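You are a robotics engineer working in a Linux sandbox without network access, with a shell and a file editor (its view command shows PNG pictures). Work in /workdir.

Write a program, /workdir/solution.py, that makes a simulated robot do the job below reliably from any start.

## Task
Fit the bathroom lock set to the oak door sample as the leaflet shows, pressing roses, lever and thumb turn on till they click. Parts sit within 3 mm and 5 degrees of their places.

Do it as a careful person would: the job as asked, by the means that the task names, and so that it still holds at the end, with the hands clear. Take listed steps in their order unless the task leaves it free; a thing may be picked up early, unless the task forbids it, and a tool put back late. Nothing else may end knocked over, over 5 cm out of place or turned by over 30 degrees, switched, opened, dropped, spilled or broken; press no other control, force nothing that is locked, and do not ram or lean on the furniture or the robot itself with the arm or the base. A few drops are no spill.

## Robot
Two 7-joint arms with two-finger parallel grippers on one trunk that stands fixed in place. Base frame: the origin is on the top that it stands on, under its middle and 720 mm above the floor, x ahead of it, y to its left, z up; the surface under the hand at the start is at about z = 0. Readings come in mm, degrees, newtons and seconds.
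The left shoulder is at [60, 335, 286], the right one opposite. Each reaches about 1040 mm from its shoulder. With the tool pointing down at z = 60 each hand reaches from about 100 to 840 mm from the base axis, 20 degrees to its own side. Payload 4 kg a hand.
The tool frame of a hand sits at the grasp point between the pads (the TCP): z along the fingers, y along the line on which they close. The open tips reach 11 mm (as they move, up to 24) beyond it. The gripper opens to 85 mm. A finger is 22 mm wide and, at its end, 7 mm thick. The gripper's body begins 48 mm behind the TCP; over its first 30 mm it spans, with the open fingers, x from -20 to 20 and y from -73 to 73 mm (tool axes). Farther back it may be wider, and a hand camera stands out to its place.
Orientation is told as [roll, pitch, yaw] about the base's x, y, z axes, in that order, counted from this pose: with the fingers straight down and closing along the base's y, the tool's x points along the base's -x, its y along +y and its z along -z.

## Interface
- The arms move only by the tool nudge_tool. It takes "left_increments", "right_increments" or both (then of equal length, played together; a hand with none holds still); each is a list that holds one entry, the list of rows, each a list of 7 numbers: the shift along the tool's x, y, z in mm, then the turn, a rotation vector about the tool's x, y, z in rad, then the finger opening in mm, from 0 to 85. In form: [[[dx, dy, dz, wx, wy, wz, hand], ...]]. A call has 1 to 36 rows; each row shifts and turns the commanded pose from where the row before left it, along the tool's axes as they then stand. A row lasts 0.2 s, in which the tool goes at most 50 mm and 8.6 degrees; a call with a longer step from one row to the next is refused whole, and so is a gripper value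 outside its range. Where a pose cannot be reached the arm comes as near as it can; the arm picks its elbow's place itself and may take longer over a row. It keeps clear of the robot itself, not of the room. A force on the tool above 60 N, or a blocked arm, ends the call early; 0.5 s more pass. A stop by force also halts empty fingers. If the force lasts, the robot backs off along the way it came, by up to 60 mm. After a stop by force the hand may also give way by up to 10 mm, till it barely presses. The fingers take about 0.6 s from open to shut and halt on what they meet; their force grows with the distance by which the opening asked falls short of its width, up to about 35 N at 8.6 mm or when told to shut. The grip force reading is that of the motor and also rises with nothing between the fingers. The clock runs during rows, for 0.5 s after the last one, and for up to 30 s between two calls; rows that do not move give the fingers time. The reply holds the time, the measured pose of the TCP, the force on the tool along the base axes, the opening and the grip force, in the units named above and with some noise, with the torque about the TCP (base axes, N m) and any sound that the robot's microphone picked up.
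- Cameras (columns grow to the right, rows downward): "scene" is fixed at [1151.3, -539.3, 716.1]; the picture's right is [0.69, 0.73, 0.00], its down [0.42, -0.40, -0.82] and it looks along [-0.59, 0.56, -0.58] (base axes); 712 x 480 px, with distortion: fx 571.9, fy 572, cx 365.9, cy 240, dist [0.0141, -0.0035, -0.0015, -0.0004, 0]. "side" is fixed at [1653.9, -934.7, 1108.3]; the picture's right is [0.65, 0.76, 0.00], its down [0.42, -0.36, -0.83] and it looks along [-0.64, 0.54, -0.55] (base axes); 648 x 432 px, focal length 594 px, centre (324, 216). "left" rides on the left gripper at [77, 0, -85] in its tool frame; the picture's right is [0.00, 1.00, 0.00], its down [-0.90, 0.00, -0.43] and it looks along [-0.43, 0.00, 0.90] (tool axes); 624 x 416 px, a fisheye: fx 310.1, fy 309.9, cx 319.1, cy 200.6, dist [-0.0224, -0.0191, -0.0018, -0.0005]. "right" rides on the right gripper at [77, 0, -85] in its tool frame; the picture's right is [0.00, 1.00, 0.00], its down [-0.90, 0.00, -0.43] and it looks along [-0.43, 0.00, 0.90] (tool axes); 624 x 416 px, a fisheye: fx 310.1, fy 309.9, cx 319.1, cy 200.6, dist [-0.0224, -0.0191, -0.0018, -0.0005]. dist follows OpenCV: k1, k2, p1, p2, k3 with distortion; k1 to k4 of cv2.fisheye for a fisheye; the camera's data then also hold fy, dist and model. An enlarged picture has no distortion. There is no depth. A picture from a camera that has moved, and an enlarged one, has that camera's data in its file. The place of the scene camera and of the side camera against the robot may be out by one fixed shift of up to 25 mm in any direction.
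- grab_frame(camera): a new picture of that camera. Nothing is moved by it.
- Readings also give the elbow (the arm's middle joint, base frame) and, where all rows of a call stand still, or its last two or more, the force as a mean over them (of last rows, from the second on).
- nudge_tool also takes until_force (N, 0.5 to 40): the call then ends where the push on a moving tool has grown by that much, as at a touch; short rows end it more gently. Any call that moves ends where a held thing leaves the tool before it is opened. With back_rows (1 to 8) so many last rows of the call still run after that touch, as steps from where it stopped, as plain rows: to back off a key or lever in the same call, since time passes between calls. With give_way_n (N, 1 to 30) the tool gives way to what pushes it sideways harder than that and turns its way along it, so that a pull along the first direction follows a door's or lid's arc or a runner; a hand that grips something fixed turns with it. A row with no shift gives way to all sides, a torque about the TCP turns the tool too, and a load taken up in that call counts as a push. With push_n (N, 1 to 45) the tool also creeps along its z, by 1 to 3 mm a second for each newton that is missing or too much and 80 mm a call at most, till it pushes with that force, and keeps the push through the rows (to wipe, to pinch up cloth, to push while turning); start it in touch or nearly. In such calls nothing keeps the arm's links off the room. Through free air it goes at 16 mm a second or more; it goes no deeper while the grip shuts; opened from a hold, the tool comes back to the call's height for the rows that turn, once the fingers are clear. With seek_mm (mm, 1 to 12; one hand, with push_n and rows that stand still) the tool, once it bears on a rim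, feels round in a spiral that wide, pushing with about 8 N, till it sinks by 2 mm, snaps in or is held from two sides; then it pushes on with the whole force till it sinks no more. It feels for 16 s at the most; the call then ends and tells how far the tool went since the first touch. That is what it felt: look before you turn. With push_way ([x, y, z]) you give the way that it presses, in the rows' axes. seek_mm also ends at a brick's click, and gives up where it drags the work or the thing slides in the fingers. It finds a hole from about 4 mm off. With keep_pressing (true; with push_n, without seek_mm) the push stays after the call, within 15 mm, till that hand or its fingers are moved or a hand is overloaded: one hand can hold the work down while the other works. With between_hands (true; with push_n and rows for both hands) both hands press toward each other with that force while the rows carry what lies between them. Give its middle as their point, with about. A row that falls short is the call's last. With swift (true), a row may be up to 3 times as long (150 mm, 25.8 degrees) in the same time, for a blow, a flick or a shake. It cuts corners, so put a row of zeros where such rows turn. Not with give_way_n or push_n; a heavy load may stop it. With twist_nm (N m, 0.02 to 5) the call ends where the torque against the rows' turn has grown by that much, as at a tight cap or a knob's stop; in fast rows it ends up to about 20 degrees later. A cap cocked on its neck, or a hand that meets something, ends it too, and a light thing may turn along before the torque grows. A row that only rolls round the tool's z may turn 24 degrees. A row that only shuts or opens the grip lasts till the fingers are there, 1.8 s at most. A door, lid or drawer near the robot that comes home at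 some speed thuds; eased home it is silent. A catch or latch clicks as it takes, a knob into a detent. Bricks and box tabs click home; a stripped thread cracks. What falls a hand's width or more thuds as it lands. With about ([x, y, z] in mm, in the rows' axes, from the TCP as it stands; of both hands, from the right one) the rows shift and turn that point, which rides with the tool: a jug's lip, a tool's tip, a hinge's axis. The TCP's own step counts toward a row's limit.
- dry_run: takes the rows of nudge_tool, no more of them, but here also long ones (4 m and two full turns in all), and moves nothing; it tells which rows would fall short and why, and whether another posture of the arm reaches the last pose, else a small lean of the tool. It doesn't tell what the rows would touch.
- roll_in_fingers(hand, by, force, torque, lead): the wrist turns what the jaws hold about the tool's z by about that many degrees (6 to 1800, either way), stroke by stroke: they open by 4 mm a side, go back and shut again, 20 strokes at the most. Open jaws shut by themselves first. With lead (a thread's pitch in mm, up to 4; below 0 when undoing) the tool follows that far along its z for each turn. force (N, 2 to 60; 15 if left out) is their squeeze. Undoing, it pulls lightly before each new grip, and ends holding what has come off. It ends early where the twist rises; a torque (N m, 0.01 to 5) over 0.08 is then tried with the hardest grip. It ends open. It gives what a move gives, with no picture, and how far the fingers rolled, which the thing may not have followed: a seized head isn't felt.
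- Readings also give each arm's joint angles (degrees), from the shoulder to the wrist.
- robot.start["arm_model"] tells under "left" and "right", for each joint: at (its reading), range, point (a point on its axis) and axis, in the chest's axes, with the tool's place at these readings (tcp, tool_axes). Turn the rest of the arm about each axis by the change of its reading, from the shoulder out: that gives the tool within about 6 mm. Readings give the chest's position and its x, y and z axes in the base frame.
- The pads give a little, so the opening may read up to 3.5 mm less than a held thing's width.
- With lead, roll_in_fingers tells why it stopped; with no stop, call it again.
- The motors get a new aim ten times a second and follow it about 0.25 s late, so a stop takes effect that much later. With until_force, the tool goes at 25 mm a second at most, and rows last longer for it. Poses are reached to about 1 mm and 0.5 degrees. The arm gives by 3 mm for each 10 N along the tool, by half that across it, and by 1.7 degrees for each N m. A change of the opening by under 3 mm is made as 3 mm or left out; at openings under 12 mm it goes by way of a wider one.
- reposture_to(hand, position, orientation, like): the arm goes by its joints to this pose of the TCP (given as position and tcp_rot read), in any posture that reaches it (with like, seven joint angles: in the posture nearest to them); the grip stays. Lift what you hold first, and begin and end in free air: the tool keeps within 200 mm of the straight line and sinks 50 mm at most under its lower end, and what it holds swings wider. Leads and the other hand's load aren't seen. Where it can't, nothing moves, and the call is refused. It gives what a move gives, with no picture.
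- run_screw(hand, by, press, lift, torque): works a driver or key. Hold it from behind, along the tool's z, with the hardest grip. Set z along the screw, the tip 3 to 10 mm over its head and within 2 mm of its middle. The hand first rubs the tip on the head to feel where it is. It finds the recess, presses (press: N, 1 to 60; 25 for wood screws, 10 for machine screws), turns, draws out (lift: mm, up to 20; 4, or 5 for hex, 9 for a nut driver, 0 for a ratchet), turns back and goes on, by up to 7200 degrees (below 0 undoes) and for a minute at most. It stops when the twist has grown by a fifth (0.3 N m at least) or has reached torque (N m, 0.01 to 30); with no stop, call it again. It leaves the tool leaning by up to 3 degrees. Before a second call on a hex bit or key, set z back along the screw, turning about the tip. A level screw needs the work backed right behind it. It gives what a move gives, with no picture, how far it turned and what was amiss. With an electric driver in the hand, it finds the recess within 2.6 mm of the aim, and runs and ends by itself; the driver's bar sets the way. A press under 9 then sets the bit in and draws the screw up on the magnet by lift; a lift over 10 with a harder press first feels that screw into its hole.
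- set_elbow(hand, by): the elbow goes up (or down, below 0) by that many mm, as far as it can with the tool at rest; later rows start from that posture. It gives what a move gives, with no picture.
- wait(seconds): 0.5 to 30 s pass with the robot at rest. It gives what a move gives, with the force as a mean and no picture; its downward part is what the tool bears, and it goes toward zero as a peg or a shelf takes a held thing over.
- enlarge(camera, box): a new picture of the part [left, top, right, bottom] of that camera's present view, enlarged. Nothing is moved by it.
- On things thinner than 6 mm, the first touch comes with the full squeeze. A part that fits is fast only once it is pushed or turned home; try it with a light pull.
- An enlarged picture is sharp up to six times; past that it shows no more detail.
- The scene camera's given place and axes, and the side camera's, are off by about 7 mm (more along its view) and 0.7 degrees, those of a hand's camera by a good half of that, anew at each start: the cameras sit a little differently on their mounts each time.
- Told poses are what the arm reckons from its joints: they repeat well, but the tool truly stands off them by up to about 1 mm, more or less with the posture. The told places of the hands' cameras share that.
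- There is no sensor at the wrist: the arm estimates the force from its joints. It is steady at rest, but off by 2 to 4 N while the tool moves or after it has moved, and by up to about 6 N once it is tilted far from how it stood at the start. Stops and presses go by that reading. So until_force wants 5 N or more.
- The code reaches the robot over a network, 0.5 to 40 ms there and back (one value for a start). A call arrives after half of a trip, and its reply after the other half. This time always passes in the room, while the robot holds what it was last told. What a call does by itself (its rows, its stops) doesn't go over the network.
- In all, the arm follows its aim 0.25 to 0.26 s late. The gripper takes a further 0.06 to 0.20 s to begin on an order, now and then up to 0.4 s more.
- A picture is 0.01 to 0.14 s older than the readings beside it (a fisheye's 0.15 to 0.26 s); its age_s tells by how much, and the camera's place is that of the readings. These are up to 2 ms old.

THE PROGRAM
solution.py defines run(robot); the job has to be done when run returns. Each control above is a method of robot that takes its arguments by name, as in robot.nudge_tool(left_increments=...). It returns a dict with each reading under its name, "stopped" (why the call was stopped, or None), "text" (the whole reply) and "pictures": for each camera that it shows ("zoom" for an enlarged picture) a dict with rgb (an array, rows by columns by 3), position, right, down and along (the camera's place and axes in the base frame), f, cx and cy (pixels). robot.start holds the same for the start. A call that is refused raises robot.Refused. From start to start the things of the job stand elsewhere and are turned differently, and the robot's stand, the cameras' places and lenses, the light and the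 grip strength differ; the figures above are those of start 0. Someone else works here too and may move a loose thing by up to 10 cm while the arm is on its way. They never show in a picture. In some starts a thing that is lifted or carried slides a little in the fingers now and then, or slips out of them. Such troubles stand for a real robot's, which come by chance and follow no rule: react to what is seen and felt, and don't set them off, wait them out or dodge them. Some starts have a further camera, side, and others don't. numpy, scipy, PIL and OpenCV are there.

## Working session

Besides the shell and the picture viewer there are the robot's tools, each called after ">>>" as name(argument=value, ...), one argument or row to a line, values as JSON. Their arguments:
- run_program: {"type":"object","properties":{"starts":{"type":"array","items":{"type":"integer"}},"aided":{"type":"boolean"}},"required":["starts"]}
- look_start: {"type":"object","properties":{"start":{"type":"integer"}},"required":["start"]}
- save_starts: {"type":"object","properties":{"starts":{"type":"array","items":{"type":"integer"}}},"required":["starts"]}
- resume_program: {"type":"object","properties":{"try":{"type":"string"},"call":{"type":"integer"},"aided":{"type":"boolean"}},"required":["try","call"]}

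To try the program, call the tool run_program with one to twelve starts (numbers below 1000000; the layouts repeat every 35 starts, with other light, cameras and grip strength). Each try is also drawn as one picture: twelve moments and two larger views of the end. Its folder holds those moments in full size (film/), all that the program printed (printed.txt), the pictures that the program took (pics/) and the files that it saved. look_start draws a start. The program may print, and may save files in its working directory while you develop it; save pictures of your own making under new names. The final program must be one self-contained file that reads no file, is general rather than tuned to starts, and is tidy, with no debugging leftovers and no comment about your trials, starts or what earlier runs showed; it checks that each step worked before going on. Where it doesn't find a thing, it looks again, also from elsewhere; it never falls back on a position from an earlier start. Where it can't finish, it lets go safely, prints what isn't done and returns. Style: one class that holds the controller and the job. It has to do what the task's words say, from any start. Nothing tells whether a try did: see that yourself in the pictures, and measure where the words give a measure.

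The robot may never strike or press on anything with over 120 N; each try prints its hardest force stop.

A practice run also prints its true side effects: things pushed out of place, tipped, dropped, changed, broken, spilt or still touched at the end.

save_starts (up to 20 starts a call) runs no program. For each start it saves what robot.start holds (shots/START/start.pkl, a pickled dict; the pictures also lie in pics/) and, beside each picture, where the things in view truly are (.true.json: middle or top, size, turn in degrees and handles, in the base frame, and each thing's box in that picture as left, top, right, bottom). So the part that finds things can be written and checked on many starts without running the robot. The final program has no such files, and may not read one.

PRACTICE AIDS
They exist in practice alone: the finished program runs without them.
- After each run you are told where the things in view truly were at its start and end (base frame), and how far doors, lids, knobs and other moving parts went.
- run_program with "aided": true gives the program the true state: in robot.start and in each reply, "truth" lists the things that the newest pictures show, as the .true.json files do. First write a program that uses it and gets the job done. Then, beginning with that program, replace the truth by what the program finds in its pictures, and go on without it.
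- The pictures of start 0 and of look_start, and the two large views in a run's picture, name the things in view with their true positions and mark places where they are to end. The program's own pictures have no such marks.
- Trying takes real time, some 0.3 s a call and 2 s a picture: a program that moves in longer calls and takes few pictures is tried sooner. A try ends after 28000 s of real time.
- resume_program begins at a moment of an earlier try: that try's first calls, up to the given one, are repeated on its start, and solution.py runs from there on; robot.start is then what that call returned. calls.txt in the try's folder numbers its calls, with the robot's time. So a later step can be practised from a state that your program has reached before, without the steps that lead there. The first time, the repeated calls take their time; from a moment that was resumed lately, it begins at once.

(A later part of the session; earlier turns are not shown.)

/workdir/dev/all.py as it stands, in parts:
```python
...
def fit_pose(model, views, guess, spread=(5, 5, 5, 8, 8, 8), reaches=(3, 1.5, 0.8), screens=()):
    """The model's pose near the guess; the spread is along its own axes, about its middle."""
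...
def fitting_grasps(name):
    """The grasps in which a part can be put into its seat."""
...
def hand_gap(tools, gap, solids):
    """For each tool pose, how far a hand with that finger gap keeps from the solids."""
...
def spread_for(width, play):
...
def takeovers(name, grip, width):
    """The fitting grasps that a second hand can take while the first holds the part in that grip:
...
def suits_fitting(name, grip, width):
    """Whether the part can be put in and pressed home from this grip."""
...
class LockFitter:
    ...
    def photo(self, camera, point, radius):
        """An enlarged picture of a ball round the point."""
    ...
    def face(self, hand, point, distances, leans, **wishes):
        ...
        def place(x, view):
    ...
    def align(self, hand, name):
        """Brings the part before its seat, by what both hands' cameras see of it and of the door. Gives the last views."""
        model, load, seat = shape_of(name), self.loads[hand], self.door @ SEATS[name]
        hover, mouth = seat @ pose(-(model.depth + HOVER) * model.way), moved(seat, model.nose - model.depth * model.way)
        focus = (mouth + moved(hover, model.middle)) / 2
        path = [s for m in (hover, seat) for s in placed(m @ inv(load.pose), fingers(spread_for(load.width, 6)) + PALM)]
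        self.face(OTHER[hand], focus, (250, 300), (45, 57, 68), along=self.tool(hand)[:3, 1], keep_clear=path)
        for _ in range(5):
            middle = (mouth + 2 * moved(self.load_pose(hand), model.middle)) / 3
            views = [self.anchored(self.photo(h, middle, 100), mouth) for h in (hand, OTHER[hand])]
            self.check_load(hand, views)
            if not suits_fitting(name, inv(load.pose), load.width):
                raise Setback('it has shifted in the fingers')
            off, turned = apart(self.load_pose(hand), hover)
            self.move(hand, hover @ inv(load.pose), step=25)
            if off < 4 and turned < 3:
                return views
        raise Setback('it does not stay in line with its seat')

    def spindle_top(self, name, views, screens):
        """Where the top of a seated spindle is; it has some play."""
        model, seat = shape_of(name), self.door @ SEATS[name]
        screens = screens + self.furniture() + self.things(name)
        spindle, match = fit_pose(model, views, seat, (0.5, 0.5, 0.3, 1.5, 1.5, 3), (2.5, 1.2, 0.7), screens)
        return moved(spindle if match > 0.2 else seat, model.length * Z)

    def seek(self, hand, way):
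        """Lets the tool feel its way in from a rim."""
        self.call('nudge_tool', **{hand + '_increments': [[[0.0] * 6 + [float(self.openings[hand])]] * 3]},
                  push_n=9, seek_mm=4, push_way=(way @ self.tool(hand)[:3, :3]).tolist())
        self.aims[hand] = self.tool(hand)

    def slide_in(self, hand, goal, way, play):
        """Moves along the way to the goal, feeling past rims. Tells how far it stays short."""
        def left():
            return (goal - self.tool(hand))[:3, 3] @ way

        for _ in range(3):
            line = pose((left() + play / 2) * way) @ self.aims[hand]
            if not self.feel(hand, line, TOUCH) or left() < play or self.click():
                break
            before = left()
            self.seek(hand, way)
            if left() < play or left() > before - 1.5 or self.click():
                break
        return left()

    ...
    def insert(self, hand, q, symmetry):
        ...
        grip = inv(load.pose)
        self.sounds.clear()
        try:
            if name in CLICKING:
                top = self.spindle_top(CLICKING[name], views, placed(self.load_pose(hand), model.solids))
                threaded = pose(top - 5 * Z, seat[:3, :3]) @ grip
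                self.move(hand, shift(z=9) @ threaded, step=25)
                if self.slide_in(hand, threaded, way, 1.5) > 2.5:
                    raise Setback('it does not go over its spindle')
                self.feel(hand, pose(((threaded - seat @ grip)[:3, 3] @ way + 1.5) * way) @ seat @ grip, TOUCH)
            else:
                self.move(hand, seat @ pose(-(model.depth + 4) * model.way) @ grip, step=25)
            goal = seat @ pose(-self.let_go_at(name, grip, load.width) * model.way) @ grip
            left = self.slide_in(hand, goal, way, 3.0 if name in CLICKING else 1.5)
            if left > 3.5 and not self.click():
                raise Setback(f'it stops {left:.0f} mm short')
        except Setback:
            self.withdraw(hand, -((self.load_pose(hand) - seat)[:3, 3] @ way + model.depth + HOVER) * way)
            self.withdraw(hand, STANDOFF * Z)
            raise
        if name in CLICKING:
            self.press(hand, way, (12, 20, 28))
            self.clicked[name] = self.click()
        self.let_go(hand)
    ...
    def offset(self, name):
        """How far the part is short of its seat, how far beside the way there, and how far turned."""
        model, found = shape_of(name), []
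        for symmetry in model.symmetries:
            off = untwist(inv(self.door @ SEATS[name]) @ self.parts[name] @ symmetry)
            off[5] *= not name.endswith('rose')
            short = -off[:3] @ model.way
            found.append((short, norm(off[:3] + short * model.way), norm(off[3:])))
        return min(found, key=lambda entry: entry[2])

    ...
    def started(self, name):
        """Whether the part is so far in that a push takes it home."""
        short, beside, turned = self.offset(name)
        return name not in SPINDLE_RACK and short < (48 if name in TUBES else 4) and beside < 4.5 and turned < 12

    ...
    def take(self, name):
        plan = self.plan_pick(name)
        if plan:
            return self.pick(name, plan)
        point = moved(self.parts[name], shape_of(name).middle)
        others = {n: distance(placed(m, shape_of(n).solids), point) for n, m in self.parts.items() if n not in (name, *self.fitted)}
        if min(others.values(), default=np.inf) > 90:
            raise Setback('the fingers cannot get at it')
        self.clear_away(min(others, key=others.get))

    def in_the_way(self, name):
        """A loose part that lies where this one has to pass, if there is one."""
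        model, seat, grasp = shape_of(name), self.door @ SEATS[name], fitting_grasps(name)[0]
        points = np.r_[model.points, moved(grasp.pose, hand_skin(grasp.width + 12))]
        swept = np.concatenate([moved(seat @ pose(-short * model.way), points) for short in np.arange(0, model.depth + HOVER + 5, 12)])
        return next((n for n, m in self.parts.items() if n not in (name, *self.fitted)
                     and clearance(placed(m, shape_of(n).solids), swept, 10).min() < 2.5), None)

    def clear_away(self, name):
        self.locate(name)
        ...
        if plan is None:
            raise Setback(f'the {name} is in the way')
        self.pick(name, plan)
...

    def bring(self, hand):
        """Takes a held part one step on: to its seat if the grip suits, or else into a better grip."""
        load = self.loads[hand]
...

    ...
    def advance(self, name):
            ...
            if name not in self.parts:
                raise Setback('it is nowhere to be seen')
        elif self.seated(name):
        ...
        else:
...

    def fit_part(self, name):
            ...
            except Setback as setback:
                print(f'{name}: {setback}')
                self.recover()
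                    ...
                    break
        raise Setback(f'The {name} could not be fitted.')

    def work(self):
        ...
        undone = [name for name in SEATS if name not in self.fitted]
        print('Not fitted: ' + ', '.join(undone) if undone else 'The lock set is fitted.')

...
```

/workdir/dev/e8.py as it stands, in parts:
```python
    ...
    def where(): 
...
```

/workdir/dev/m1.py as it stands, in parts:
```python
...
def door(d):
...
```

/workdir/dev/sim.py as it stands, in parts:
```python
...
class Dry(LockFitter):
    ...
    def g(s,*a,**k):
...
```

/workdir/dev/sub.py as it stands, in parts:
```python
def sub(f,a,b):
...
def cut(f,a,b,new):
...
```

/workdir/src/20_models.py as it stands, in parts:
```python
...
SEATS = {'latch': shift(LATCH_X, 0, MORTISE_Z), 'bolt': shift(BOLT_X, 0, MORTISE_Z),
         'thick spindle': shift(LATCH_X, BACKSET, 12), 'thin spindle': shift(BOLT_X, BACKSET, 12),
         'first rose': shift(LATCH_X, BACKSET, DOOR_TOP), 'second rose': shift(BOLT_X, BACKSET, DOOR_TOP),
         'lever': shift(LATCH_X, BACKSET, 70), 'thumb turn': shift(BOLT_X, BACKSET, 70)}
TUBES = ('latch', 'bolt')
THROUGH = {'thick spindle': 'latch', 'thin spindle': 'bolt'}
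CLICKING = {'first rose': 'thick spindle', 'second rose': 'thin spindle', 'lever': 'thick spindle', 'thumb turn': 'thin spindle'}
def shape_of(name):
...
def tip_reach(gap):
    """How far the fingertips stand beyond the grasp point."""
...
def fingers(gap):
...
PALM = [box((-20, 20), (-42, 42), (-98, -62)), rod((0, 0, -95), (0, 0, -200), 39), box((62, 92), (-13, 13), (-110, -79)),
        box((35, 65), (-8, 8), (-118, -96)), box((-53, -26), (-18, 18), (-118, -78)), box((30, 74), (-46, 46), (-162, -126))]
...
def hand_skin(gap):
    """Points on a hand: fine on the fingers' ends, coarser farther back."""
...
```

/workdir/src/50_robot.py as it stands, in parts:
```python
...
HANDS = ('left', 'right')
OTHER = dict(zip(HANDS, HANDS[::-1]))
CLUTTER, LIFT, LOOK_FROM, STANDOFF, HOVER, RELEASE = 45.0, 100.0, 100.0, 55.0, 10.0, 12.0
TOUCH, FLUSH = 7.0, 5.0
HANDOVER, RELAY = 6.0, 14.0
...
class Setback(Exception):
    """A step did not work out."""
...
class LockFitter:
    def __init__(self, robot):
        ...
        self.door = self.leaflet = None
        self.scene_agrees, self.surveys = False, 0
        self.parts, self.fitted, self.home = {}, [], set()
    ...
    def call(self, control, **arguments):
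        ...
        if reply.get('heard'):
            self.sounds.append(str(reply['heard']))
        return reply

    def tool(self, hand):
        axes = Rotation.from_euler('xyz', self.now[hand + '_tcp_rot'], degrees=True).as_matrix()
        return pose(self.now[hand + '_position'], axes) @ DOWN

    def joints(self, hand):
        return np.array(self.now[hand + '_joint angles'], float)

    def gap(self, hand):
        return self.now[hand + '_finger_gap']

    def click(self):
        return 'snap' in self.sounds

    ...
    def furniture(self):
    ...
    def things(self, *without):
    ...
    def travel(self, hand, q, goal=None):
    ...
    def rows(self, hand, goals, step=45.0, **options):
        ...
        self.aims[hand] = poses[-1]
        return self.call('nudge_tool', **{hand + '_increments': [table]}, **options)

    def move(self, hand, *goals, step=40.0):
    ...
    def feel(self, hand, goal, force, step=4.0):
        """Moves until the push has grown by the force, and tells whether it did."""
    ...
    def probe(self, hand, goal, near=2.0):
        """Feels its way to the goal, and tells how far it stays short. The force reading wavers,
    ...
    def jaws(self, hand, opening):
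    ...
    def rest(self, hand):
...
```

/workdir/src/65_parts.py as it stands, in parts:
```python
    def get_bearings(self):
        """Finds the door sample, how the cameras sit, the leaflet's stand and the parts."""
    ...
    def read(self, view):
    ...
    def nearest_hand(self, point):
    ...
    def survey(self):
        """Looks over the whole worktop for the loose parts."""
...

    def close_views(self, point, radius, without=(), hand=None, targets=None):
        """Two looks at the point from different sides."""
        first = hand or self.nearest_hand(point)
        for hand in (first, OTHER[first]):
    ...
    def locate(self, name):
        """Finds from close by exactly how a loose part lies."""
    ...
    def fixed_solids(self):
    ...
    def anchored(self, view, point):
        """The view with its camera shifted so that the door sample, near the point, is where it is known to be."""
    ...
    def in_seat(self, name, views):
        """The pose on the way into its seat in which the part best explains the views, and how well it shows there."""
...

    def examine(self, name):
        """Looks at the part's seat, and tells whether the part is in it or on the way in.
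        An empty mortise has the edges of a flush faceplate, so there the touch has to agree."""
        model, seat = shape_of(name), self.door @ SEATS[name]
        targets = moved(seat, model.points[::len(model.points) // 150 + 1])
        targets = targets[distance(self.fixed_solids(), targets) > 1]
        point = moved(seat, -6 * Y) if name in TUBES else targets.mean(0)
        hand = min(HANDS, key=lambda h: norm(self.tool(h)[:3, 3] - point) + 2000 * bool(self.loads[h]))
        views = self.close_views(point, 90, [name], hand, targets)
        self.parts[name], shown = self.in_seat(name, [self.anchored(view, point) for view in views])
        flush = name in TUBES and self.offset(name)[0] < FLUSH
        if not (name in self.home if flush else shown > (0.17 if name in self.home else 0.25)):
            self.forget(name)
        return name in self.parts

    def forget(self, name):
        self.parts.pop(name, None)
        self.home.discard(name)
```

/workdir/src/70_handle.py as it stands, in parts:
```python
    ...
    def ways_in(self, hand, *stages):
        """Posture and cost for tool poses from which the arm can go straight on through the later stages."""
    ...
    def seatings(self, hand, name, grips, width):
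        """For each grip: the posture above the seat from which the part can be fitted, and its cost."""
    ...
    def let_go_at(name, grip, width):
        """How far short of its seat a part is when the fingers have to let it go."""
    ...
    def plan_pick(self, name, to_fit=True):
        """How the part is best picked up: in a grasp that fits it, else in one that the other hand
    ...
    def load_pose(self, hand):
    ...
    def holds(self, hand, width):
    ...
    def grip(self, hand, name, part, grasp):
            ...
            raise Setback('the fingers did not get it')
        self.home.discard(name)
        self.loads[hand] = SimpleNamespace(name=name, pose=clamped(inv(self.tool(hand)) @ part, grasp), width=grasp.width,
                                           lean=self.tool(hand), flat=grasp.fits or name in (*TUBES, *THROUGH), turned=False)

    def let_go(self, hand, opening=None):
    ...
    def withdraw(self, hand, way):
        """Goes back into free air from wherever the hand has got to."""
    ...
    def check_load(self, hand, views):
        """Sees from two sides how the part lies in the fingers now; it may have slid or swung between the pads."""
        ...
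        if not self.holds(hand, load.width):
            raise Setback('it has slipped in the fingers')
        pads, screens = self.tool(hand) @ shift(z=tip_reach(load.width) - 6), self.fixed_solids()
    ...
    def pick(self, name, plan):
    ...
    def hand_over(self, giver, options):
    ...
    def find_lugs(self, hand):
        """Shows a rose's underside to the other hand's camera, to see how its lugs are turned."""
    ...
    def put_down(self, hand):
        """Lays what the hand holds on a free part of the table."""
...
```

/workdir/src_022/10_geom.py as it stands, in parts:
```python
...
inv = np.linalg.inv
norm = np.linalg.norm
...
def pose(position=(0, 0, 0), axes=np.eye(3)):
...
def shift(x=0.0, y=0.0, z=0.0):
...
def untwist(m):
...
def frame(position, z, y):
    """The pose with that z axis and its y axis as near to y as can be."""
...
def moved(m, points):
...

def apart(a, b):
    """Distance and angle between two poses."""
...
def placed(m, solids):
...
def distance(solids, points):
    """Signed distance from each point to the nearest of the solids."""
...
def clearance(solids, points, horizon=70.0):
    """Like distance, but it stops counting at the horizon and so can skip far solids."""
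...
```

```bash
cd /workdir && grep -B4 -A2 'nudge_tool pop' runs/02[12]*/log.txt | cut -c1-170; grep -B3 -A3 'snap | None' runs/022*/log.txt | cut -c1-170; grep -A3 -B3 'left the tool' runs/02[12]_start14/log.txt | cut -c1-200 | head -30
```

```text
runs/022_start12/log.txt-1051 c573  survey  v119-127 thick s[-44.  57.  51.] bolt[39. 36. 44.] latch[-46.  31.  43.] thin sp[40. 57. 48.] first r[-45.  57.  66.] second [
runs/022_start12/log.txt-1061 c579  locate lever v128-129   err [-1.  -0.   2.2] tilt 1/0 yaw 0
runs/022_start12/log.txt-1061 c579  plan_pick lever  left cost 1.0 lean 10 w18 open 36 fits True
runs/022_start12/log.txt-1072 c586   grip left lever  gap 18.9
runs/022_start12/log.txt:1074 c587     > nudge_tool pop | None
runs/022_start12/log.txt-1074 c587  pick lever v130-130 None m0.24
runs/022_start12/log.txt-1083 c594    check_load left  m0.32 change [-1.   0.1  1.2 -0.6 -0.9  0.7] gap 18.9 err [-0.3  0.7  1. ] tilt 1/0 yaw -1
--
runs/022_start7/log.txt-1144 c628  insert left v138-141 
runs/022_start7/log.txt-1158 c637  examine lever v142-143 m0.28 [5.2 0.5 2.5] err [0.1 0.1 6.8] tilt 2/0 yaw 0
runs/022_start7/log.txt-1158 c637  plan_pick lever  left cost 1.1 lean 9 w18 open 36 fits True
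runs/022_start7/log.txt-1168 c644   grip left lever  gap 19.2
runs/022_start7/log.txt:1170 c645     > nudge_tool pop | None
runs/022_start7/log.txt-1170 c645  pick lever v144-144 None m0.39
runs/022_start7/log.txt-1180 c652    check_load left  m0.36 change [ 0.9 -0.6  2.   1.   0.1 -0.1] gap 18.8 err [-1.6  1.3  4.5] tilt 1/3 yaw 0
--
runs/022_start7/log.txt-1581 c875  !! pick lever the fingers did not get it
runs/022_start7/log.txt-1592 c882  locate lever v211-212   err [-0.4  0.4  3.3] tilt 1/0 yaw -0
runs/022_start7/log.txt-1592 c882  plan_pick lever  left cost 1.1 lean 11 w18 open 36 fits True
runs/022_start7/log.txt-1604 c889   grip left lever  gap 18.8
runs/022_start7/log.txt:1606 c890     > nudge_tool pop | None
runs/022_start7/log.txt-1606 c890  pick lever v213-213 None m0.36
runs/022_start7/log.txt-1616 c897    check_load left  m0.37 change [ 0.9  1.2  2.3 -1.3  0.6  0.3] gap 18.8 err [-0.4  0.   1.5] tilt 1/1 yaw -0
--
runs/022_start7/log.txt-1714 c949  survey  v220-228 bolt[40. 36. 44.] latch[-46.  30.  46.] first r[-45.  57.  66.] second [40. 57. 66.] thick s[-45.  56.  52.] thin sp[4
runs/022_start7/log.txt-1724 c955  locate lever v229-230   err [-0.5  0.2  3.1] tilt 3/0 yaw 1
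runs/022_start7/log.txt-1724 c955  plan_pick lever  left cost 1.0 lean 11 w18 open 36 fits True
runs/022_start7/log.txt-1735 c962   grip left lever  gap 19.2
runs/022_start7/log.txt:1737 c963     > nudge_tool pop | None
runs/022_start7/log.txt-1737 c963  pick lever v231-231 None m0.36
runs/022_start7/log.txt-1746 c970    check_load left  m0.38 change [ 1.1 -1.9  1.7  2.7 -0.3 -1. ] gap 18.8 err [-1.   1.2  4.1] tilt 3/3 yaw -0
runs/022_start12/log.txt- 980 c529   slide_in right  0.06369290213127757
runs/022_start12/log.txt- 982 c531   slide_in right  1.2540884990493462
runs/022_start12/log.txt- 984 c532   feel right  True short [ -0.6  -0.4 -12.5] F [ 0.1 -0.3  2.1]
runs/022_start12/log.txt: 989 c534      > nudge_tool snap | None
runs/022_start12/log.txt- 992 c536  insert right v113-116 
runs/022_start12/log.txt-1005 c545  examine lever v117-118 False m0.26
runs/022_start12/log.txt-1051 c573  survey  v119-127 thick s[-44.  57.  51.] bolt[39. 36. 44.] latch[-46.  31.  43.] thin sp[40. 57. 48.] first r[-45.  57.  66.] second [
--
runs/022_start7/log.txt-1029 c564    seek right  None short  F [-1.1  0.3  1.3]
runs/022_start7/log.txt-1029 c564   slide_in right  1.3959599604435555
runs/022_start7/log.txt-1031 c565   feel right  True short [ 0.  -0.  -9.7] F [-1.   0.   1.3]
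runs/022_start7/log.txt:1036 c567      > nudge_tool snap | None
runs/022_start7/log.txt-1040 c569  insert right v127-130 
runs/022_start7/log.txt-1057 c578  examine second rose v131-132 m0.37 [0.2 0.1 0.3] err [-0.3  0.5  0.1] tilt 0/0 yaw 1
runs/022_start7/log.txt-1057 c578 fit_part second rose v122-132 
runs/021_start14/log.txt- 441 c234   grip left thick spindle  gap 8.1
runs/021_start14/log.txt- 444 c237   check_load left v52-52 m0.51 change [-6.3  0.5  7.  -1.4 -0.9  0.8] gap 8.1 err [-1.5 -4.3 -7.3] tilt 2/3 yaw 90
runs/021_start14/log.txt- 444 c237  pick thick spindle v51-52 
runs/021_start14/log.txt: 451 c240     > reposture_to heard thud | stopped (left hand): the held thing left the tool; the commanded pose is now the measured one
runs/021_start14/log.txt: 451 c240  !! hand_over left the left hand did not arrive: stopped (left hand): the held thing left the tool; the commanded pose is now the measured one
runs/021_start14/log.txt- 456 c241  recover   
runs/021_start14/log.txt- 464 c247  examine thick spindle v53-54 False
runs/021_start14/log.txt- 491 c268  survey  v55-61 thin sp[-325.    0.   42.] bolt[40. 35. 45.] latch[-46.  31.  44.] first r[ 27. -76.  17.] second [253.  92.  33.] lever[274.  80.  24.] thumb t[247.
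--
runs/022_start14/log.txt- 318 c162  locate thick spindle v35-36   err [-0.6  0.1  0.7] tilt 0/0 yaw 0
runs/022_start14/log.txt- 318 c162  plan_pick thick spindle  right cost 0.5 lean 0 w8 open 26 fits True
runs/022_start14/log.txt- 332 c170   grip right thick spindle  gap 8.1
runs/022_start14/log.txt: 334 c171     > nudge_tool  | stopped in row 7 (right hand): the held thing left the tool
runs/022_start14/log.txt: 334 c171  !! pick thick spindle the right hand did not arrive: stopped in row 7 (right hand): the held thing left the tool; the commanded pose is now the measured one
runs/022_start14/log.txt- 346 c178  examine thick spindle v38-39 False m0.11
runs/022_start14/log.txt- 373 c199  survey  v40-46 thin sp[-325.   -0.   42.] bolt[39. 36. 44.] latch[-45.  31.  43.] first r[ 26. -75.  15.] second [ -7. 156.  16.] lever[275. 101.  13.] thumb t[247.
runs/022_start14/log.txt- 406 c205  locate thick spindle v47-48   err [-1.7  0.   0.6] tilt 90/90 yaw -1
```

```bash
cd /workdir && cat > src/80_job.py <<'EOF'

    # ------------------------------------------------------------ fitting a held part

    def align(self, hand, name):
        """Brings the part before its seat, by what both hands' cameras see of it and of the door. Gives the last views."""
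        model, load, seat = shape_of(name), self.loads[hand], self.door @ SEATS[name]
        hover, mouth = seat @ pose(-(model.depth + HOVER) * model.way), moved(seat, model.nose - model.depth * model.way)
        self.move(hand, shift(z=15) @ hover @ inv(load.pose), step=25)
        path = [s for m in (hover, seat) for s in placed(m @ inv(load.pose), fingers(spread_for(load.width, 6)) + PALM)]
        self.face(OTHER[hand], (mouth + moved(hover, model.middle)) / 2, (250, 300), (45, 57, 68), along=self.tool(hand)[:3, 1],
                  keep_clear=path, targets=np.r_[moved(hover, thinned(model.points, 40)), [mouth]])
        for _ in range(5):
            middle = (mouth + 2 * moved(self.load_pose(hand), model.middle)) / 3
            views = [self.anchored(self.photo(h, middle, 100), mouth) for h in (hand, OTHER[hand])]
            self.check_load(hand, views)
            if not suits_fitting(name, inv(load.pose), load.width):
                raise Setback('it has shifted in the fingers')
            off, turned = apart(self.load_pose(hand), hover)
            self.move(hand, hover @ inv(load.pose), step=25)
            if off < 3 and turned < 2.5:
                return views
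        raise Setback('it does not stay in line with its seat')

    def spindle_top(self, name, views, screens):
        """Where the top of a seated spindle is; it has some play."""
        model, seat = shape_of(name), self.door @ SEATS[name]
        screens = screens + self.furniture() + self.things(name)
        spindle, match = fit_pose(model, views, seat, (0.5, 0.5, 0.3, 1.5, 1.5, 3), (2.5, 1.2, 0.7), screens)
        return moved(spindle if match > 0.2 else seat, model.length * Z)

    def short_of(self, hand, goal, way):
        return (goal - self.tool(hand))[:3, 3] @ way

    def past(self, hand, goal, way, beyond):
        """The commanded pose carried on along the way, until it is that far beyond the goal."""
        return pose(((goal - self.aims[hand])[:3, 3] @ way + beyond) * way) @ self.aims[hand]

    def seek(self, hand, way):
        """Lets the tool feel its way in from a rim."""
        self.call('nudge_tool', **{hand + '_increments': [[[0.0] * 6 + [float(self.openings[hand])]] * 3]},
                  push_n=9, seek_mm=4, push_way=(way @ self.tool(hand)[:3, :3]).tolist())
        self.aims[hand] = self.tool(hand)

    def slide_in(self, hand, goal, way, play):
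        """Moves along the way to the goal, feeling past rims. Tells how far it stays short."""
        left = np.inf
        for _ in range(3):
            self.probe(hand, self.past(hand, goal, way, play / 2), 1.5 * play)
            before, left = left, self.short_of(hand, goal, way)
            if left < play or left > before - 1.5 or self.click():
                break
            self.seek(hand, way)
        return self.short_of(hand, goal, way)

    def press(self, hand, goal, way, forces):
        """Presses toward the goal ever harder, until there is a click."""
        for force in forces:
            if not self.click():
                self.feel(hand, self.past(hand, goal, way, 0.5 * force + 6), force, 1.5)

    def insert(self, hand, q, symmetry):
        """Puts a held part into its seat as far as the fingers can take it, and lets go."""
        load = self.loads[hand]
        name, model, seat = load.name, shape_of(load.name), self.door @ SEATS[load.name]
        load.pose = load.pose @ symmetry
        way, hover = self.door[:3, :3] @ model.way, seat @ pose(-(model.depth + HOVER) * model.way)
        self.rest(OTHER[hand])
        self.travel(hand, q, shift(z=STANDOFF) @ hover @ inv(load.pose))
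        try:
            views = self.align(hand, name)
            grip = inv(load.pose)
            self.sounds.clear()
            self.home.discard(THROUGH.get(name))
            if name in CLICKING:
                top = self.spindle_top(CLICKING[name], views, placed(self.load_pose(hand), model.solids))
                threaded = pose(top - 5 * Z, seat[:3, :3]) @ grip
                self.move(hand, shift(z=9) @ threaded, step=25)
                if self.slide_in(hand, threaded, way, 1.5) > 2.5:
                    raise Setback('it does not go over its spindle')
                self.feel(hand, pose(((threaded - seat @ grip)[:3, 3] @ way + 1.5) * way) @ seat @ grip, TOUCH)
            goal = seat @ pose(-self.let_go_at(name, grip, load.width) * model.way) @ grip
            left = self.slide_in(hand, goal, way, 3.0 if name in CLICKING else 1.5)
            if left > 3.5 and not self.click():
                raise Setback(f'it stops {left:.0f} mm short')
        except Setback:
            self.withdraw(hand, min(self.short_of(hand, hover @ inv(load.pose), way), 0) * way)
            self.withdraw(hand, STANDOFF * Z)
            raise
        if name in CLICKING:
            self.press(hand, goal, way, (14, 26))
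        self.let_go(hand)
        if name in CLICKING and self.click():
            self.arrived(name)
        self.withdraw(hand, STANDOFF * Z)

    # ------------------------------------------------------------ pushing a part home with the fingertips

    def offset(self, name):
        """How far the part is short of its seat, how far beside the way there, and how far turned."""
        model, found = shape_of(name), []
        for symmetry in model.symmetries:
            off = untwist(inv(self.door @ SEATS[name]) @ self.parts[name] @ symmetry)
            off[5] *= not name.endswith('rose')
            short = -off[:3] @ model.way
            found.append((short, norm(off[:3] + short * model.way), norm(off[3:])))
        return min(found, key=lambda entry: entry[2])

    def at_seat(self, name):
        short, beside, turned = self.offset(name)
        return -8 < short < shape_of(name).depth and beside < 8 and turned < 20

    def started(self, name):
        """Whether the part is so far in that a push takes it home."""
        short, beside, turned = self.offset(name)
        return -8 < short < (48 if name in TUBES else 20 if name in THROUGH else 7) and beside < 5 and turned < 12

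    def arrived(self, name):
        self.parts[name] = self.door @ SEATS[name]
        self.home.add(name)

    def push(self, name):
        """Pushes a part until it clicks or, if it has no catch, until it is felt to be in its place."""
        model, seat = shape_of(name), self.door @ SEATS[name]
        way, (gap, tips, forces) = self.door[:3, :3] @ model.way, model.pushed
        ends = np.array([seat @ frame(tips, -Z, k * X) @ shift(z=-tip_reach(max(gap, 2))) for k in (1, -1)])
        befores = pose(-(max(self.offset(name)[0], 0) + RUN_UP) * way) @ ends
        aboves = shift(z=STANDOFF) @ befores
        blocked = np.where(hand_gap(befores, gap, self.furniture() + self.things(name)) > 1, 0, np.inf)
        plans = [(cost + blocked[k] + apart(self.tool(hand), aboves[k])[0] / 200, hand, k, q) for hand in HANDS if not self.loads[hand]
                 for k, (q, cost) in enumerate(zip(*self.ways_in(hand, aboves, befores, ends)))]
        cost, hand, k, q = min(plans, key=lambda plan: plan[0])
        if not np.isfinite(cost):
            raise Setback(f'no hand can get behind the {name}')
        self.rest(OTHER[hand])
        self.travel(hand, q, aboves[k])
        self.jaws(hand, gap)
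        try:
            if self.probe(hand, befores[k]) > 2:
                raise Setback(f'the fingers met something before the {name}')
            if self.probe(hand, pose(7 * way) @ ends[k], 9):
                self.press(hand, ends[k], way, forces)
            left = self.short_of(hand, ends[k], way)
        finally:
            self.withdraw(hand, -8 * way)
            self.withdraw(hand, STANDOFF * Z)
        self.parts[name] = pose(-left * way) @ seat
        if not (self.click() if name in CLICKING else abs(left) < 2):
            raise Setback(f'the {name} does not go home')
        self.arrived(name)

    # ------------------------------------------------------------ the job

    def take(self, name):
        """Picks the part up, or first makes room for that."""
        if not self.at_seat(name):
            self.locate(name)
        plan = self.plan_pick(name)
        if plan:
            return self.pick(name, plan)
        point = moved(self.parts[name], shape_of(name).middle)
        others = {n: distance(placed(m, shape_of(n).solids), point) for n, m in self.parts.items() if n not in (name, *self.fitted)}
        if min(others.values(), default=np.inf) > 90:
            raise Setback('the fingers cannot get at it')
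        self.clear_away(min(others, key=others.get))

    def in_the_way(self, name):
        """A loose part that lies where this one has to pass, if there is one."""
        model, seat, grasp = shape_of(name), self.door @ SEATS[name], fitting_grasps(name)[0]
        points = np.r_[model.points, moved(grasp.pose, hand_skin(grasp.width + 12))]
        swept = np.concatenate([moved(seat @ pose(-short * model.way), points) for short in np.arange(0, model.depth + HOVER + 5, 12)])
        return next((n for n, m in self.parts.items() if n not in (name, *self.fitted)
                     and clearance(placed(m, shape_of(n).solids), swept, 10).min() < 2.5), None)

    def clear_away(self, name):
        self.locate(name)
        plan = self.plan_pick(name, to_fit=False)
        if plan is None:
            raise Setback(f'the {name} is in the way')
        self.pick(name, plan)
        self.put_down(plan.hand)

    def bring(self, hand):
        """Takes a held part one step on: to its seat if the grip suits, or else into a better grip."""
        load = self.loads[hand]
        model = shape_of(load.name)
        if not self.holds(hand, load.width):
            raise Setback('it has slipped in the fingers')
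        grips = np.array([inv(load.pose @ symmetry) for symmetry in model.symmetries])
        suits = np.array([suits_fitting(load.name, grip, load.width) for grip in grips])
        if suits.any() and load.name.endswith('rose') and not load.turned:
            return self.find_lugs(hand)
        if suits.any():
            q, cost = self.seatings(hand, load.name, grips, load.width)
            cost = np.where(suits, cost + 0.5 * (np.arange(len(cost)) > 0), np.inf)
            if np.isfinite(cost.min()):
                return self.insert(hand, q[cost.argmin()], model.symmetries[cost.argmin()])
        options = takeovers(load.name, grips[0], load.width)[:8]
        if options:
            later = self.seatings(OTHER[hand], load.name, np.array([g.pose for _, _, g in options]), options[0][2].width)[1]
            options = [(cost + more, s, g) for (cost, s, g), more in zip(options, later) if np.isfinite(more)]
        if options:
            return self.hand_over(hand, options)
        self.put_down(hand)

    def advance(self, name):
        """Does the next thing that the part needs."""
        holder = next((hand for hand in HANDS if self.loads[hand]), None)
        if disturbed := next((n for n in self.fitted if n not in self.home), None):
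            self.push(disturbed)
        elif holder:
            (self.bring if self.loads[holder].name == name else self.put_down)(holder)
        elif blocker := self.in_the_way(name):
            self.clear_away(blocker)
        elif name not in self.parts:
            self.survey()
            if name not in self.parts and not self.examine(name):
                raise Setback('it is nowhere to be seen')
        elif self.started(name) and self.pushes < 3:
            self.pushes += 1
            self.push(name)
        else:
            self.take(name)

    def recover(self, name):
        """After a setback: takes empty hands out of the way, lays down a part that is badly held, looks at the seat."""
        for hand in sorted(HANDS, key=lambda h: bool(self.loads[h])):
            with suppress(Setback):
                if load := self.loads[hand]:
                    load.setbacks += 1
                    if load.setbacks > 1 or not self.holds(hand, load.width):
                        self.put_down(hand)
                else:
                    self.rest(hand)
        if not any(self.loads.values()) and name in self.parts and name not in self.home and self.at_seat(name):
            with suppress(Setback):
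                self.examine(name)

    def fit_part(self, name):
        self.sounds.clear()
        self.pushes = setbacks = 0
        for _ in range(40):
            try:
                self.advance(name)
            except Setback as setback:
                print(f'{name}: {setback}')
                self.recover(name)
                setbacks += 1
            if self.home >= {name, *self.fitted}:
                return self.fitted.append(name)
            if setbacks == 12:
                break
        raise Setback(f'The {name} could not be fitted.')

    def work(self):
        try:
            self.get_bearings()
            for name in SEATS:
                self.fit_part(name)
        except Setback as setback:
            print(setback)
        for hand in HANDS:
            try:
                if self.loads[hand]:
                    self.put_down(hand)
                if self.door is not None:
                    self.rest(hand)
            except Setback as setback:
                print(setback)
        undone = [name for name in SEATS if name not in self.fitted]
        print('Not fitted: ' + ', '.join(undone) if undone else 'The lock set is fitted.')


def run(robot):
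    LockFitter(robot).work()
EOF
cat > /tmp/e.py <<'EOF'
exec(open('dev/sub.py').read())
sub('src/50_robot.py',"TOUCH, FLUSH = 7.0, 5.0","TOUCH, FLUSH, RUN_UP = 7.0, 5.0, 15.0")
sub('src/50_robot.py',"self.scene_agrees, self.surveys = False, 0","self.scene_agrees, self.surveys, self.pushes = False, 0, 0")
sub('src/50_robot.py',"""            self.sounds.append(str(reply['heard']))
        return reply
""","""            self.sounds.append(str(reply['heard']))
        for hand, load in self.loads.items():
            if load and (self.gap(hand) < 2 or f'{hand} hand): the held thing left' in str(reply.get('stopped'))):
                self.lose(hand)
        return reply

    def lose(self, hand):
        \"\"\"A part has left the fingers: it may have stayed in its seat, or else has to be looked for.\"\"\"
        name = self.loads[hand].name
        self.parts[name], self.loads[hand] = self.load_pose(hand), None
        self.aims = {h: self.tool(h) for h in HANDS}
        if not self.at_seat(name):
            self.forget(name)
        raise Setback(f'the {name} has slipped out of the fingers')
""")
sub('src/50_robot.py',"return 'snap' in self.sounds","return any('snap' in sound for sound in self.sounds)")
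sub('src/10_geom.py',"def apart(a, b):",'''def thinned(points, count):
    return points[::len(points) // count + 1]


def apart(a, b):''')
cut('src/65_parts.py',"    def examine(self, name):","    def forget(",'''    def examine(self, name):
        """Looks at the part's seat, and tells whether the part is in it or on the way in. An empty
        mortise has the edges of a flush faceplate, so that counts only for one that was pushed there."""
        model, seat = shape_of(name), self.door @ SEATS[name]
        pushed = name in self.parts and self.offset(name)[0] < 2 * FLUSH
        targets = moved(seat, thinned(model.points, 150))
        targets = targets[distance(self.fixed_solids(), targets) > 1]
        point = moved(seat, -6 * Y) if name in TUBES else targets.mean(0)
        views = self.close_views(point, 90, [name], targets)
        self.parts[name], shown = self.in_seat(name, [self.anchored(view, point) for view in views])
        flush = name in TUBES and self.offset(name)[0] < FLUSH
        if not (pushed if flush else shown > (0.17 if pushed else 0.25)):
            self.forget(name)
        return name in self.parts

''')
sub('src/65_parts.py',"def close_views(self, point, radius, without=(), hand=None, targets=None):","def close_views(self, point, radius, without=(), targets=None):")
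sub('src/65_parts.py',"first = hand or self.nearest_hand(point)","first = self.nearest_hand(point)")
sub('src/65_parts.py',"""        self.parts.pop(name, None)
        self.home.discard(name)
""","""        self.parts.pop(name, None)
""")
sub('src/70_handle.py',"""        self.home.discard(name)
""","""        self.pushes = 0
""")
sub('src/70_handle.py',"""lean=self.tool(hand), flat=grasp.fits or name in (*TUBES, *THROUGH), turned=False)""","""lean=self.tool(hand), flat=grasp.fits or name in (*TUBES, *THROUGH), turned=False, setbacks=0)""")
EOF
python /tmp/e.py; cat dev/dv.py; cat dev/t12.py
```

```text
import json,glob,sys,time,pickle,os
sys.path.insert(0,'/workdir')
exec(compile(''.join(open(_f).read() for _f in sorted(glob.glob('/workdir/src/*.py'))),'/workdir/dev/all.py','exec'));open('/workdir/dev/all.py','w').write(''.join(open(_f).read() for _f in sorted(glob.glob('/workdir/src/*.py'))))
from mont import mont
np.set_printoptions(suppress=True,precision=2,linewidth=200)
def load(f,fix=np.eye(4)):
    c=json.load(open(f.replace('.png','.json')));c['rgb']=cv2.imread(f)[...,::-1].copy()
    v=as_view(c,told_camera(c)@fix);v.name=f;return v
def draw(v,items,scale=1,crop=False):
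    im=cv2.resize(v.rgb[...,::-1].copy(),None,fx=scale,fy=scale,interpolation=cv2.INTER_CUBIC)
    for model,M,*col in items:
        tc=inv(v.camera)@M
        p,t,_=visible_edges(model,inv(tc)[:3,3],placed(inv(M),v.screens))
        for u in pixels(v,moved(tc,p)):
            if np.abs(u).max()<3000: cv2.circle(im,tuple((((u+.5)*scale-.5)*16).astype(int)),14,col[0] if col else (0,255,0),-1,cv2.LINE_AA,4)
    return im
def mk(solids,edges,**k):
    return SimpleNamespace(solids=solids,edges=np.concatenate(edges),middle=np.zeros(3),**k)
def dimfit(make,d0,views,place,spread,reaches=(3,1.5,1,.8,.6),dsig=1.5):
    "make(dims)->model; alternates edge search with a joint solve for dims and x"
    names=list(d0);d=np.array([d0[n] for n in names],float);x=np.zeros(len(spread));nx=len(x);nd=len(d)
    sl=np.zeros(2*len(views))
    for reach in reaches:
      for rep in range(2):
        model=make(SimpleNamespace(**dict(zip(names,d))))
        P=lambda x,sl,k: shift(*sl[2*k:2*k+2])@place(x,views[k])
        prior=np.r_[spread,[dsig]*nd,[v.slack for v in views for _ in 'xy']]**-2.0
        N=np.diag(prior);g=prior*np.r_[x,d-np.array(list(d0.values())),sl];sc=[]
        alts=[]
        for j in range(nd):
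            dd=d.copy();dd[j]+=1e-4;alts.append(make(SimpleNamespace(**dict(zip(names,dd)))).edges)
        for k,v in enumerate(views):
            m=P(x,sl,k);e=find_edges(model,v,m,reach)
            if e is None: continue
            rows=(e.planes[:,:,None]*np.c_[e.points,np.ones(len(e.points))][:,None]).reshape(-1,12)
            misses=(rows@m[:3].ravel())[:,None]+e.offsets;soft=max(reach*(.5,.3)[rep],.9*e.pixel)
            votes=e.strength/(1+(misses/soft)**2)**2;b=votes.argmax(1);i=np.arange(len(b));miss,vote=misses[i,b],votes[i,b]
            J=np.zeros((len(b),len(prior)))
            for j in range(nx): J[:,j]=rows@(P(x+1e-3*np.eye(nx)[j],sl,k)-m)[:3].ravel()/1e-3
            E=model.edges[e.index];side=(e.points-E[:,:3])/np.maximum(E[:,12:],1e-9)
            for j in range(nd):
                if len(alts[j])!=len(model.edges): continue
                D=(alts[j][e.index]-E)/1e-4;J[:,nx+j]=(e.planes*((D[:,:3]+side*D[:,12:])@m[:3,:3].T)).sum(1)
            J[:,nx+nd+2*k:nx+nd+2*k+2]=e.planes[:,:2]
            W=J.T*vote/(1.5*soft)**2;N+=W@J;g+=W@miss;sc.append(vote.mean())
        s=np.linalg.solve(N,g);x-=s[:nx];d-=s[nx:nx+nd];sl-=s[nx+nd:]
    sd=np.sqrt(np.diag(inv(N)))
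    print('x',x,'match',np.round(sc,2),'slack',sl)
    print('  '.join('%s=%.2f(%.2f)'%(n,a,b) for n,a,b in zip(names,d,sd[nx:])))
    return x,make(SimpleNamespace(**dict(zip(names,d)))),[P(x,sl,k) for k in range(len(views))]
def truth(st):
    th={}
    for s in (st%35,st%35+35):
        for f in glob.glob(f'/workdir/shots/{s}/pics/*.true.json'):
            for t in json.load(open(f))['things']: th[(t['name'],tuple(t['centre']))]=t
    return [th[k] for k in sorted(th)]
def true_door(st):
    t=[t for t in truth(st) if t['name']=='thin spindle'][0]
    return shift(*t['centre'][:2])@turn(Z,t['yaw'])@shift(325,0)
def unslim(d):
    v=SimpleNamespace(**d);v.rgb=cv2.imdecode(d['rgb'],1);v.blurs={};v.screens=[Solid(*s) for s in d['screens']];return v
DATA={int(f.split('start')[1].split('/')[0]):f for f in sorted(glob.glob('/workdir/runs/0[12][90]_start*/data.pkl'))}
def data(st):
    D=pickle.load(open(DATA[st],'rb'))
    for k in ('cal','survey'): D[k]=[unslim(v) for v in D[k]]
    D['scene']=unslim(D['scene']);D['close']=[(t,p,[unslim(v) for v in vs]) for t,p,vs in D['close']]
    return SimpleNamespace(**D)
bgr=lambda v:v.rgb[...,::-1].copy()
KIND={'tubular latch':'latch','tubular bolt':'bolt','door rose':'rose','lever handle':'lever','thumb turn':'thumb turn','thick spindle':'thick spindle','thin spindle':'thin spindle'}
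def furn(D): return placed(D.door,FIXTURES+LADDER)+placed(D.leaflet,LEAFLET.solids)+MAST+[BEHIND]
def err(t,m):
    sh=SHAPES[KIND[t['name']]];e=moved(m,sh.middle)-t['centre'];tilt=np.degrees(np.arccos(np.clip(m[2,2],-1,1)))
    return e,tilt-t['tilt'],(heading_of(m)-t['yaw']+90)%180-90
def crop(v,items,p,r=75,size=200):
    c=project(v,np.array(p,float));h=r*v.f/norm(p-v.camera[:3,3]);k=size/(2*h)
    w=SimpleNamespace(**vars(v));w.rgb=cv2.warpAffine(v.rgb,np.array([[k,0,size/2-k*c[0]],[0,k,size/2-k*c[1]]]),(size,size),flags=cv2.INTER_CUBIC);w.f=v.f*k;w.centre=(v.centre-c)*k+size/2
    return draw(w,items)
def rec(run,k):
    R=SimpleNamespace(**pickle.load(open(glob.glob(f'/workdir/runs/{run}')[0]+'/views/%03d.pkl'%k,'rb')));R.view=unslim(R.view);R.held={h:(l['name'],R.tools[h]@l['pose']) for h,l in R.loads.items() if l};return R
def grid(ims,cols,out='v/a.png',size=None):
    if size: ims=[cv2.resize(i,(size,int(size*i.shape[0]/i.shape[1])),interpolation=cv2.INTER_AREA) for i in ims]
    H,W=max(i.shape[0] for i in ims),max(i.shape[1] for i in ims);o=np.zeros((H*-(-len(ims)//cols),W*cols,3),np.uint8)
    for k,i in enumerate(ims): o[k//cols*H:k//cols*H+i.shape[0],k%cols*W:k%cols*W+i.shape[1]]=i
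    cv2.imwrite('/workdir/'+out,o)
def label(im,t): return cv2.putText(im,str(t),(4,18),0,.55,(255,255,0),2)
def fitter(R):
    s=LockFitter.__new__(LockFitter);s.door,s.leaflet,s.parts,s.fitted=R.door,R.leaflet,dict(R.parts),list(R.fitted)
    s.loads={h:(SimpleNamespace(**l) if l else None) for h,l in R.loads.items()};s.tool=lambda h:R.tools[h];s.random=np.random.default_rng(0)
    return s
def votes(v,model,m,screens=(),size=500,reach=.7):
    e=find_edges(model,v,inv(v.camera)@m,reach,screens);k=size/max(v.rgb.shape[:2]);im=cv2.resize(bgr(v),None,fx=k,fy=k,interpolation=cv2.INTER_AREA)
    if e is None: return im
    soft=np.maximum(.22*reach,e.blur);w=(e.strength/(1+(e.offsets/soft)**2)**2).max(1)
    for u,a in zip(project(v,moved(m,e.points)),w): cv2.circle(im,tuple((((u+.5)*k-.5)*16).astype(int)),16,(0,int(min(255,a*500)),int(max(0,255-a*500))),-1,cv2.LINE_AA,4)
    return label(im,'%.2f'%w.mean())
exec(open('/workdir/dev/sim.py').read().split("if __name__")[0]);LOG=[]
R=rec('022_start14',49);s=Dry(Fake(14));s.door,s.leaflet,s.parts=R.door,R.leaflet,R.parts;s.margin=22;n='thick spindle';part=s.parts[n]
print(inv(s.door)@part)
opts=list(rough_grasps(n,part));print(len(opts));obst=s.furniture()+s.things(n)
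tools=np.array([part@g.pose for g in opts])
print('pads',sum(pads_only(n,g) for g in opts[::10]),'room',sum(bool(approach_room(t,8,obst)) for t in tools[::10]),np.sort(hand_gap(tools,8,obst))[::-1][:300:20])
print(len(s.pick_options(n,[(np.eye(4),g) for g in opts])))
```

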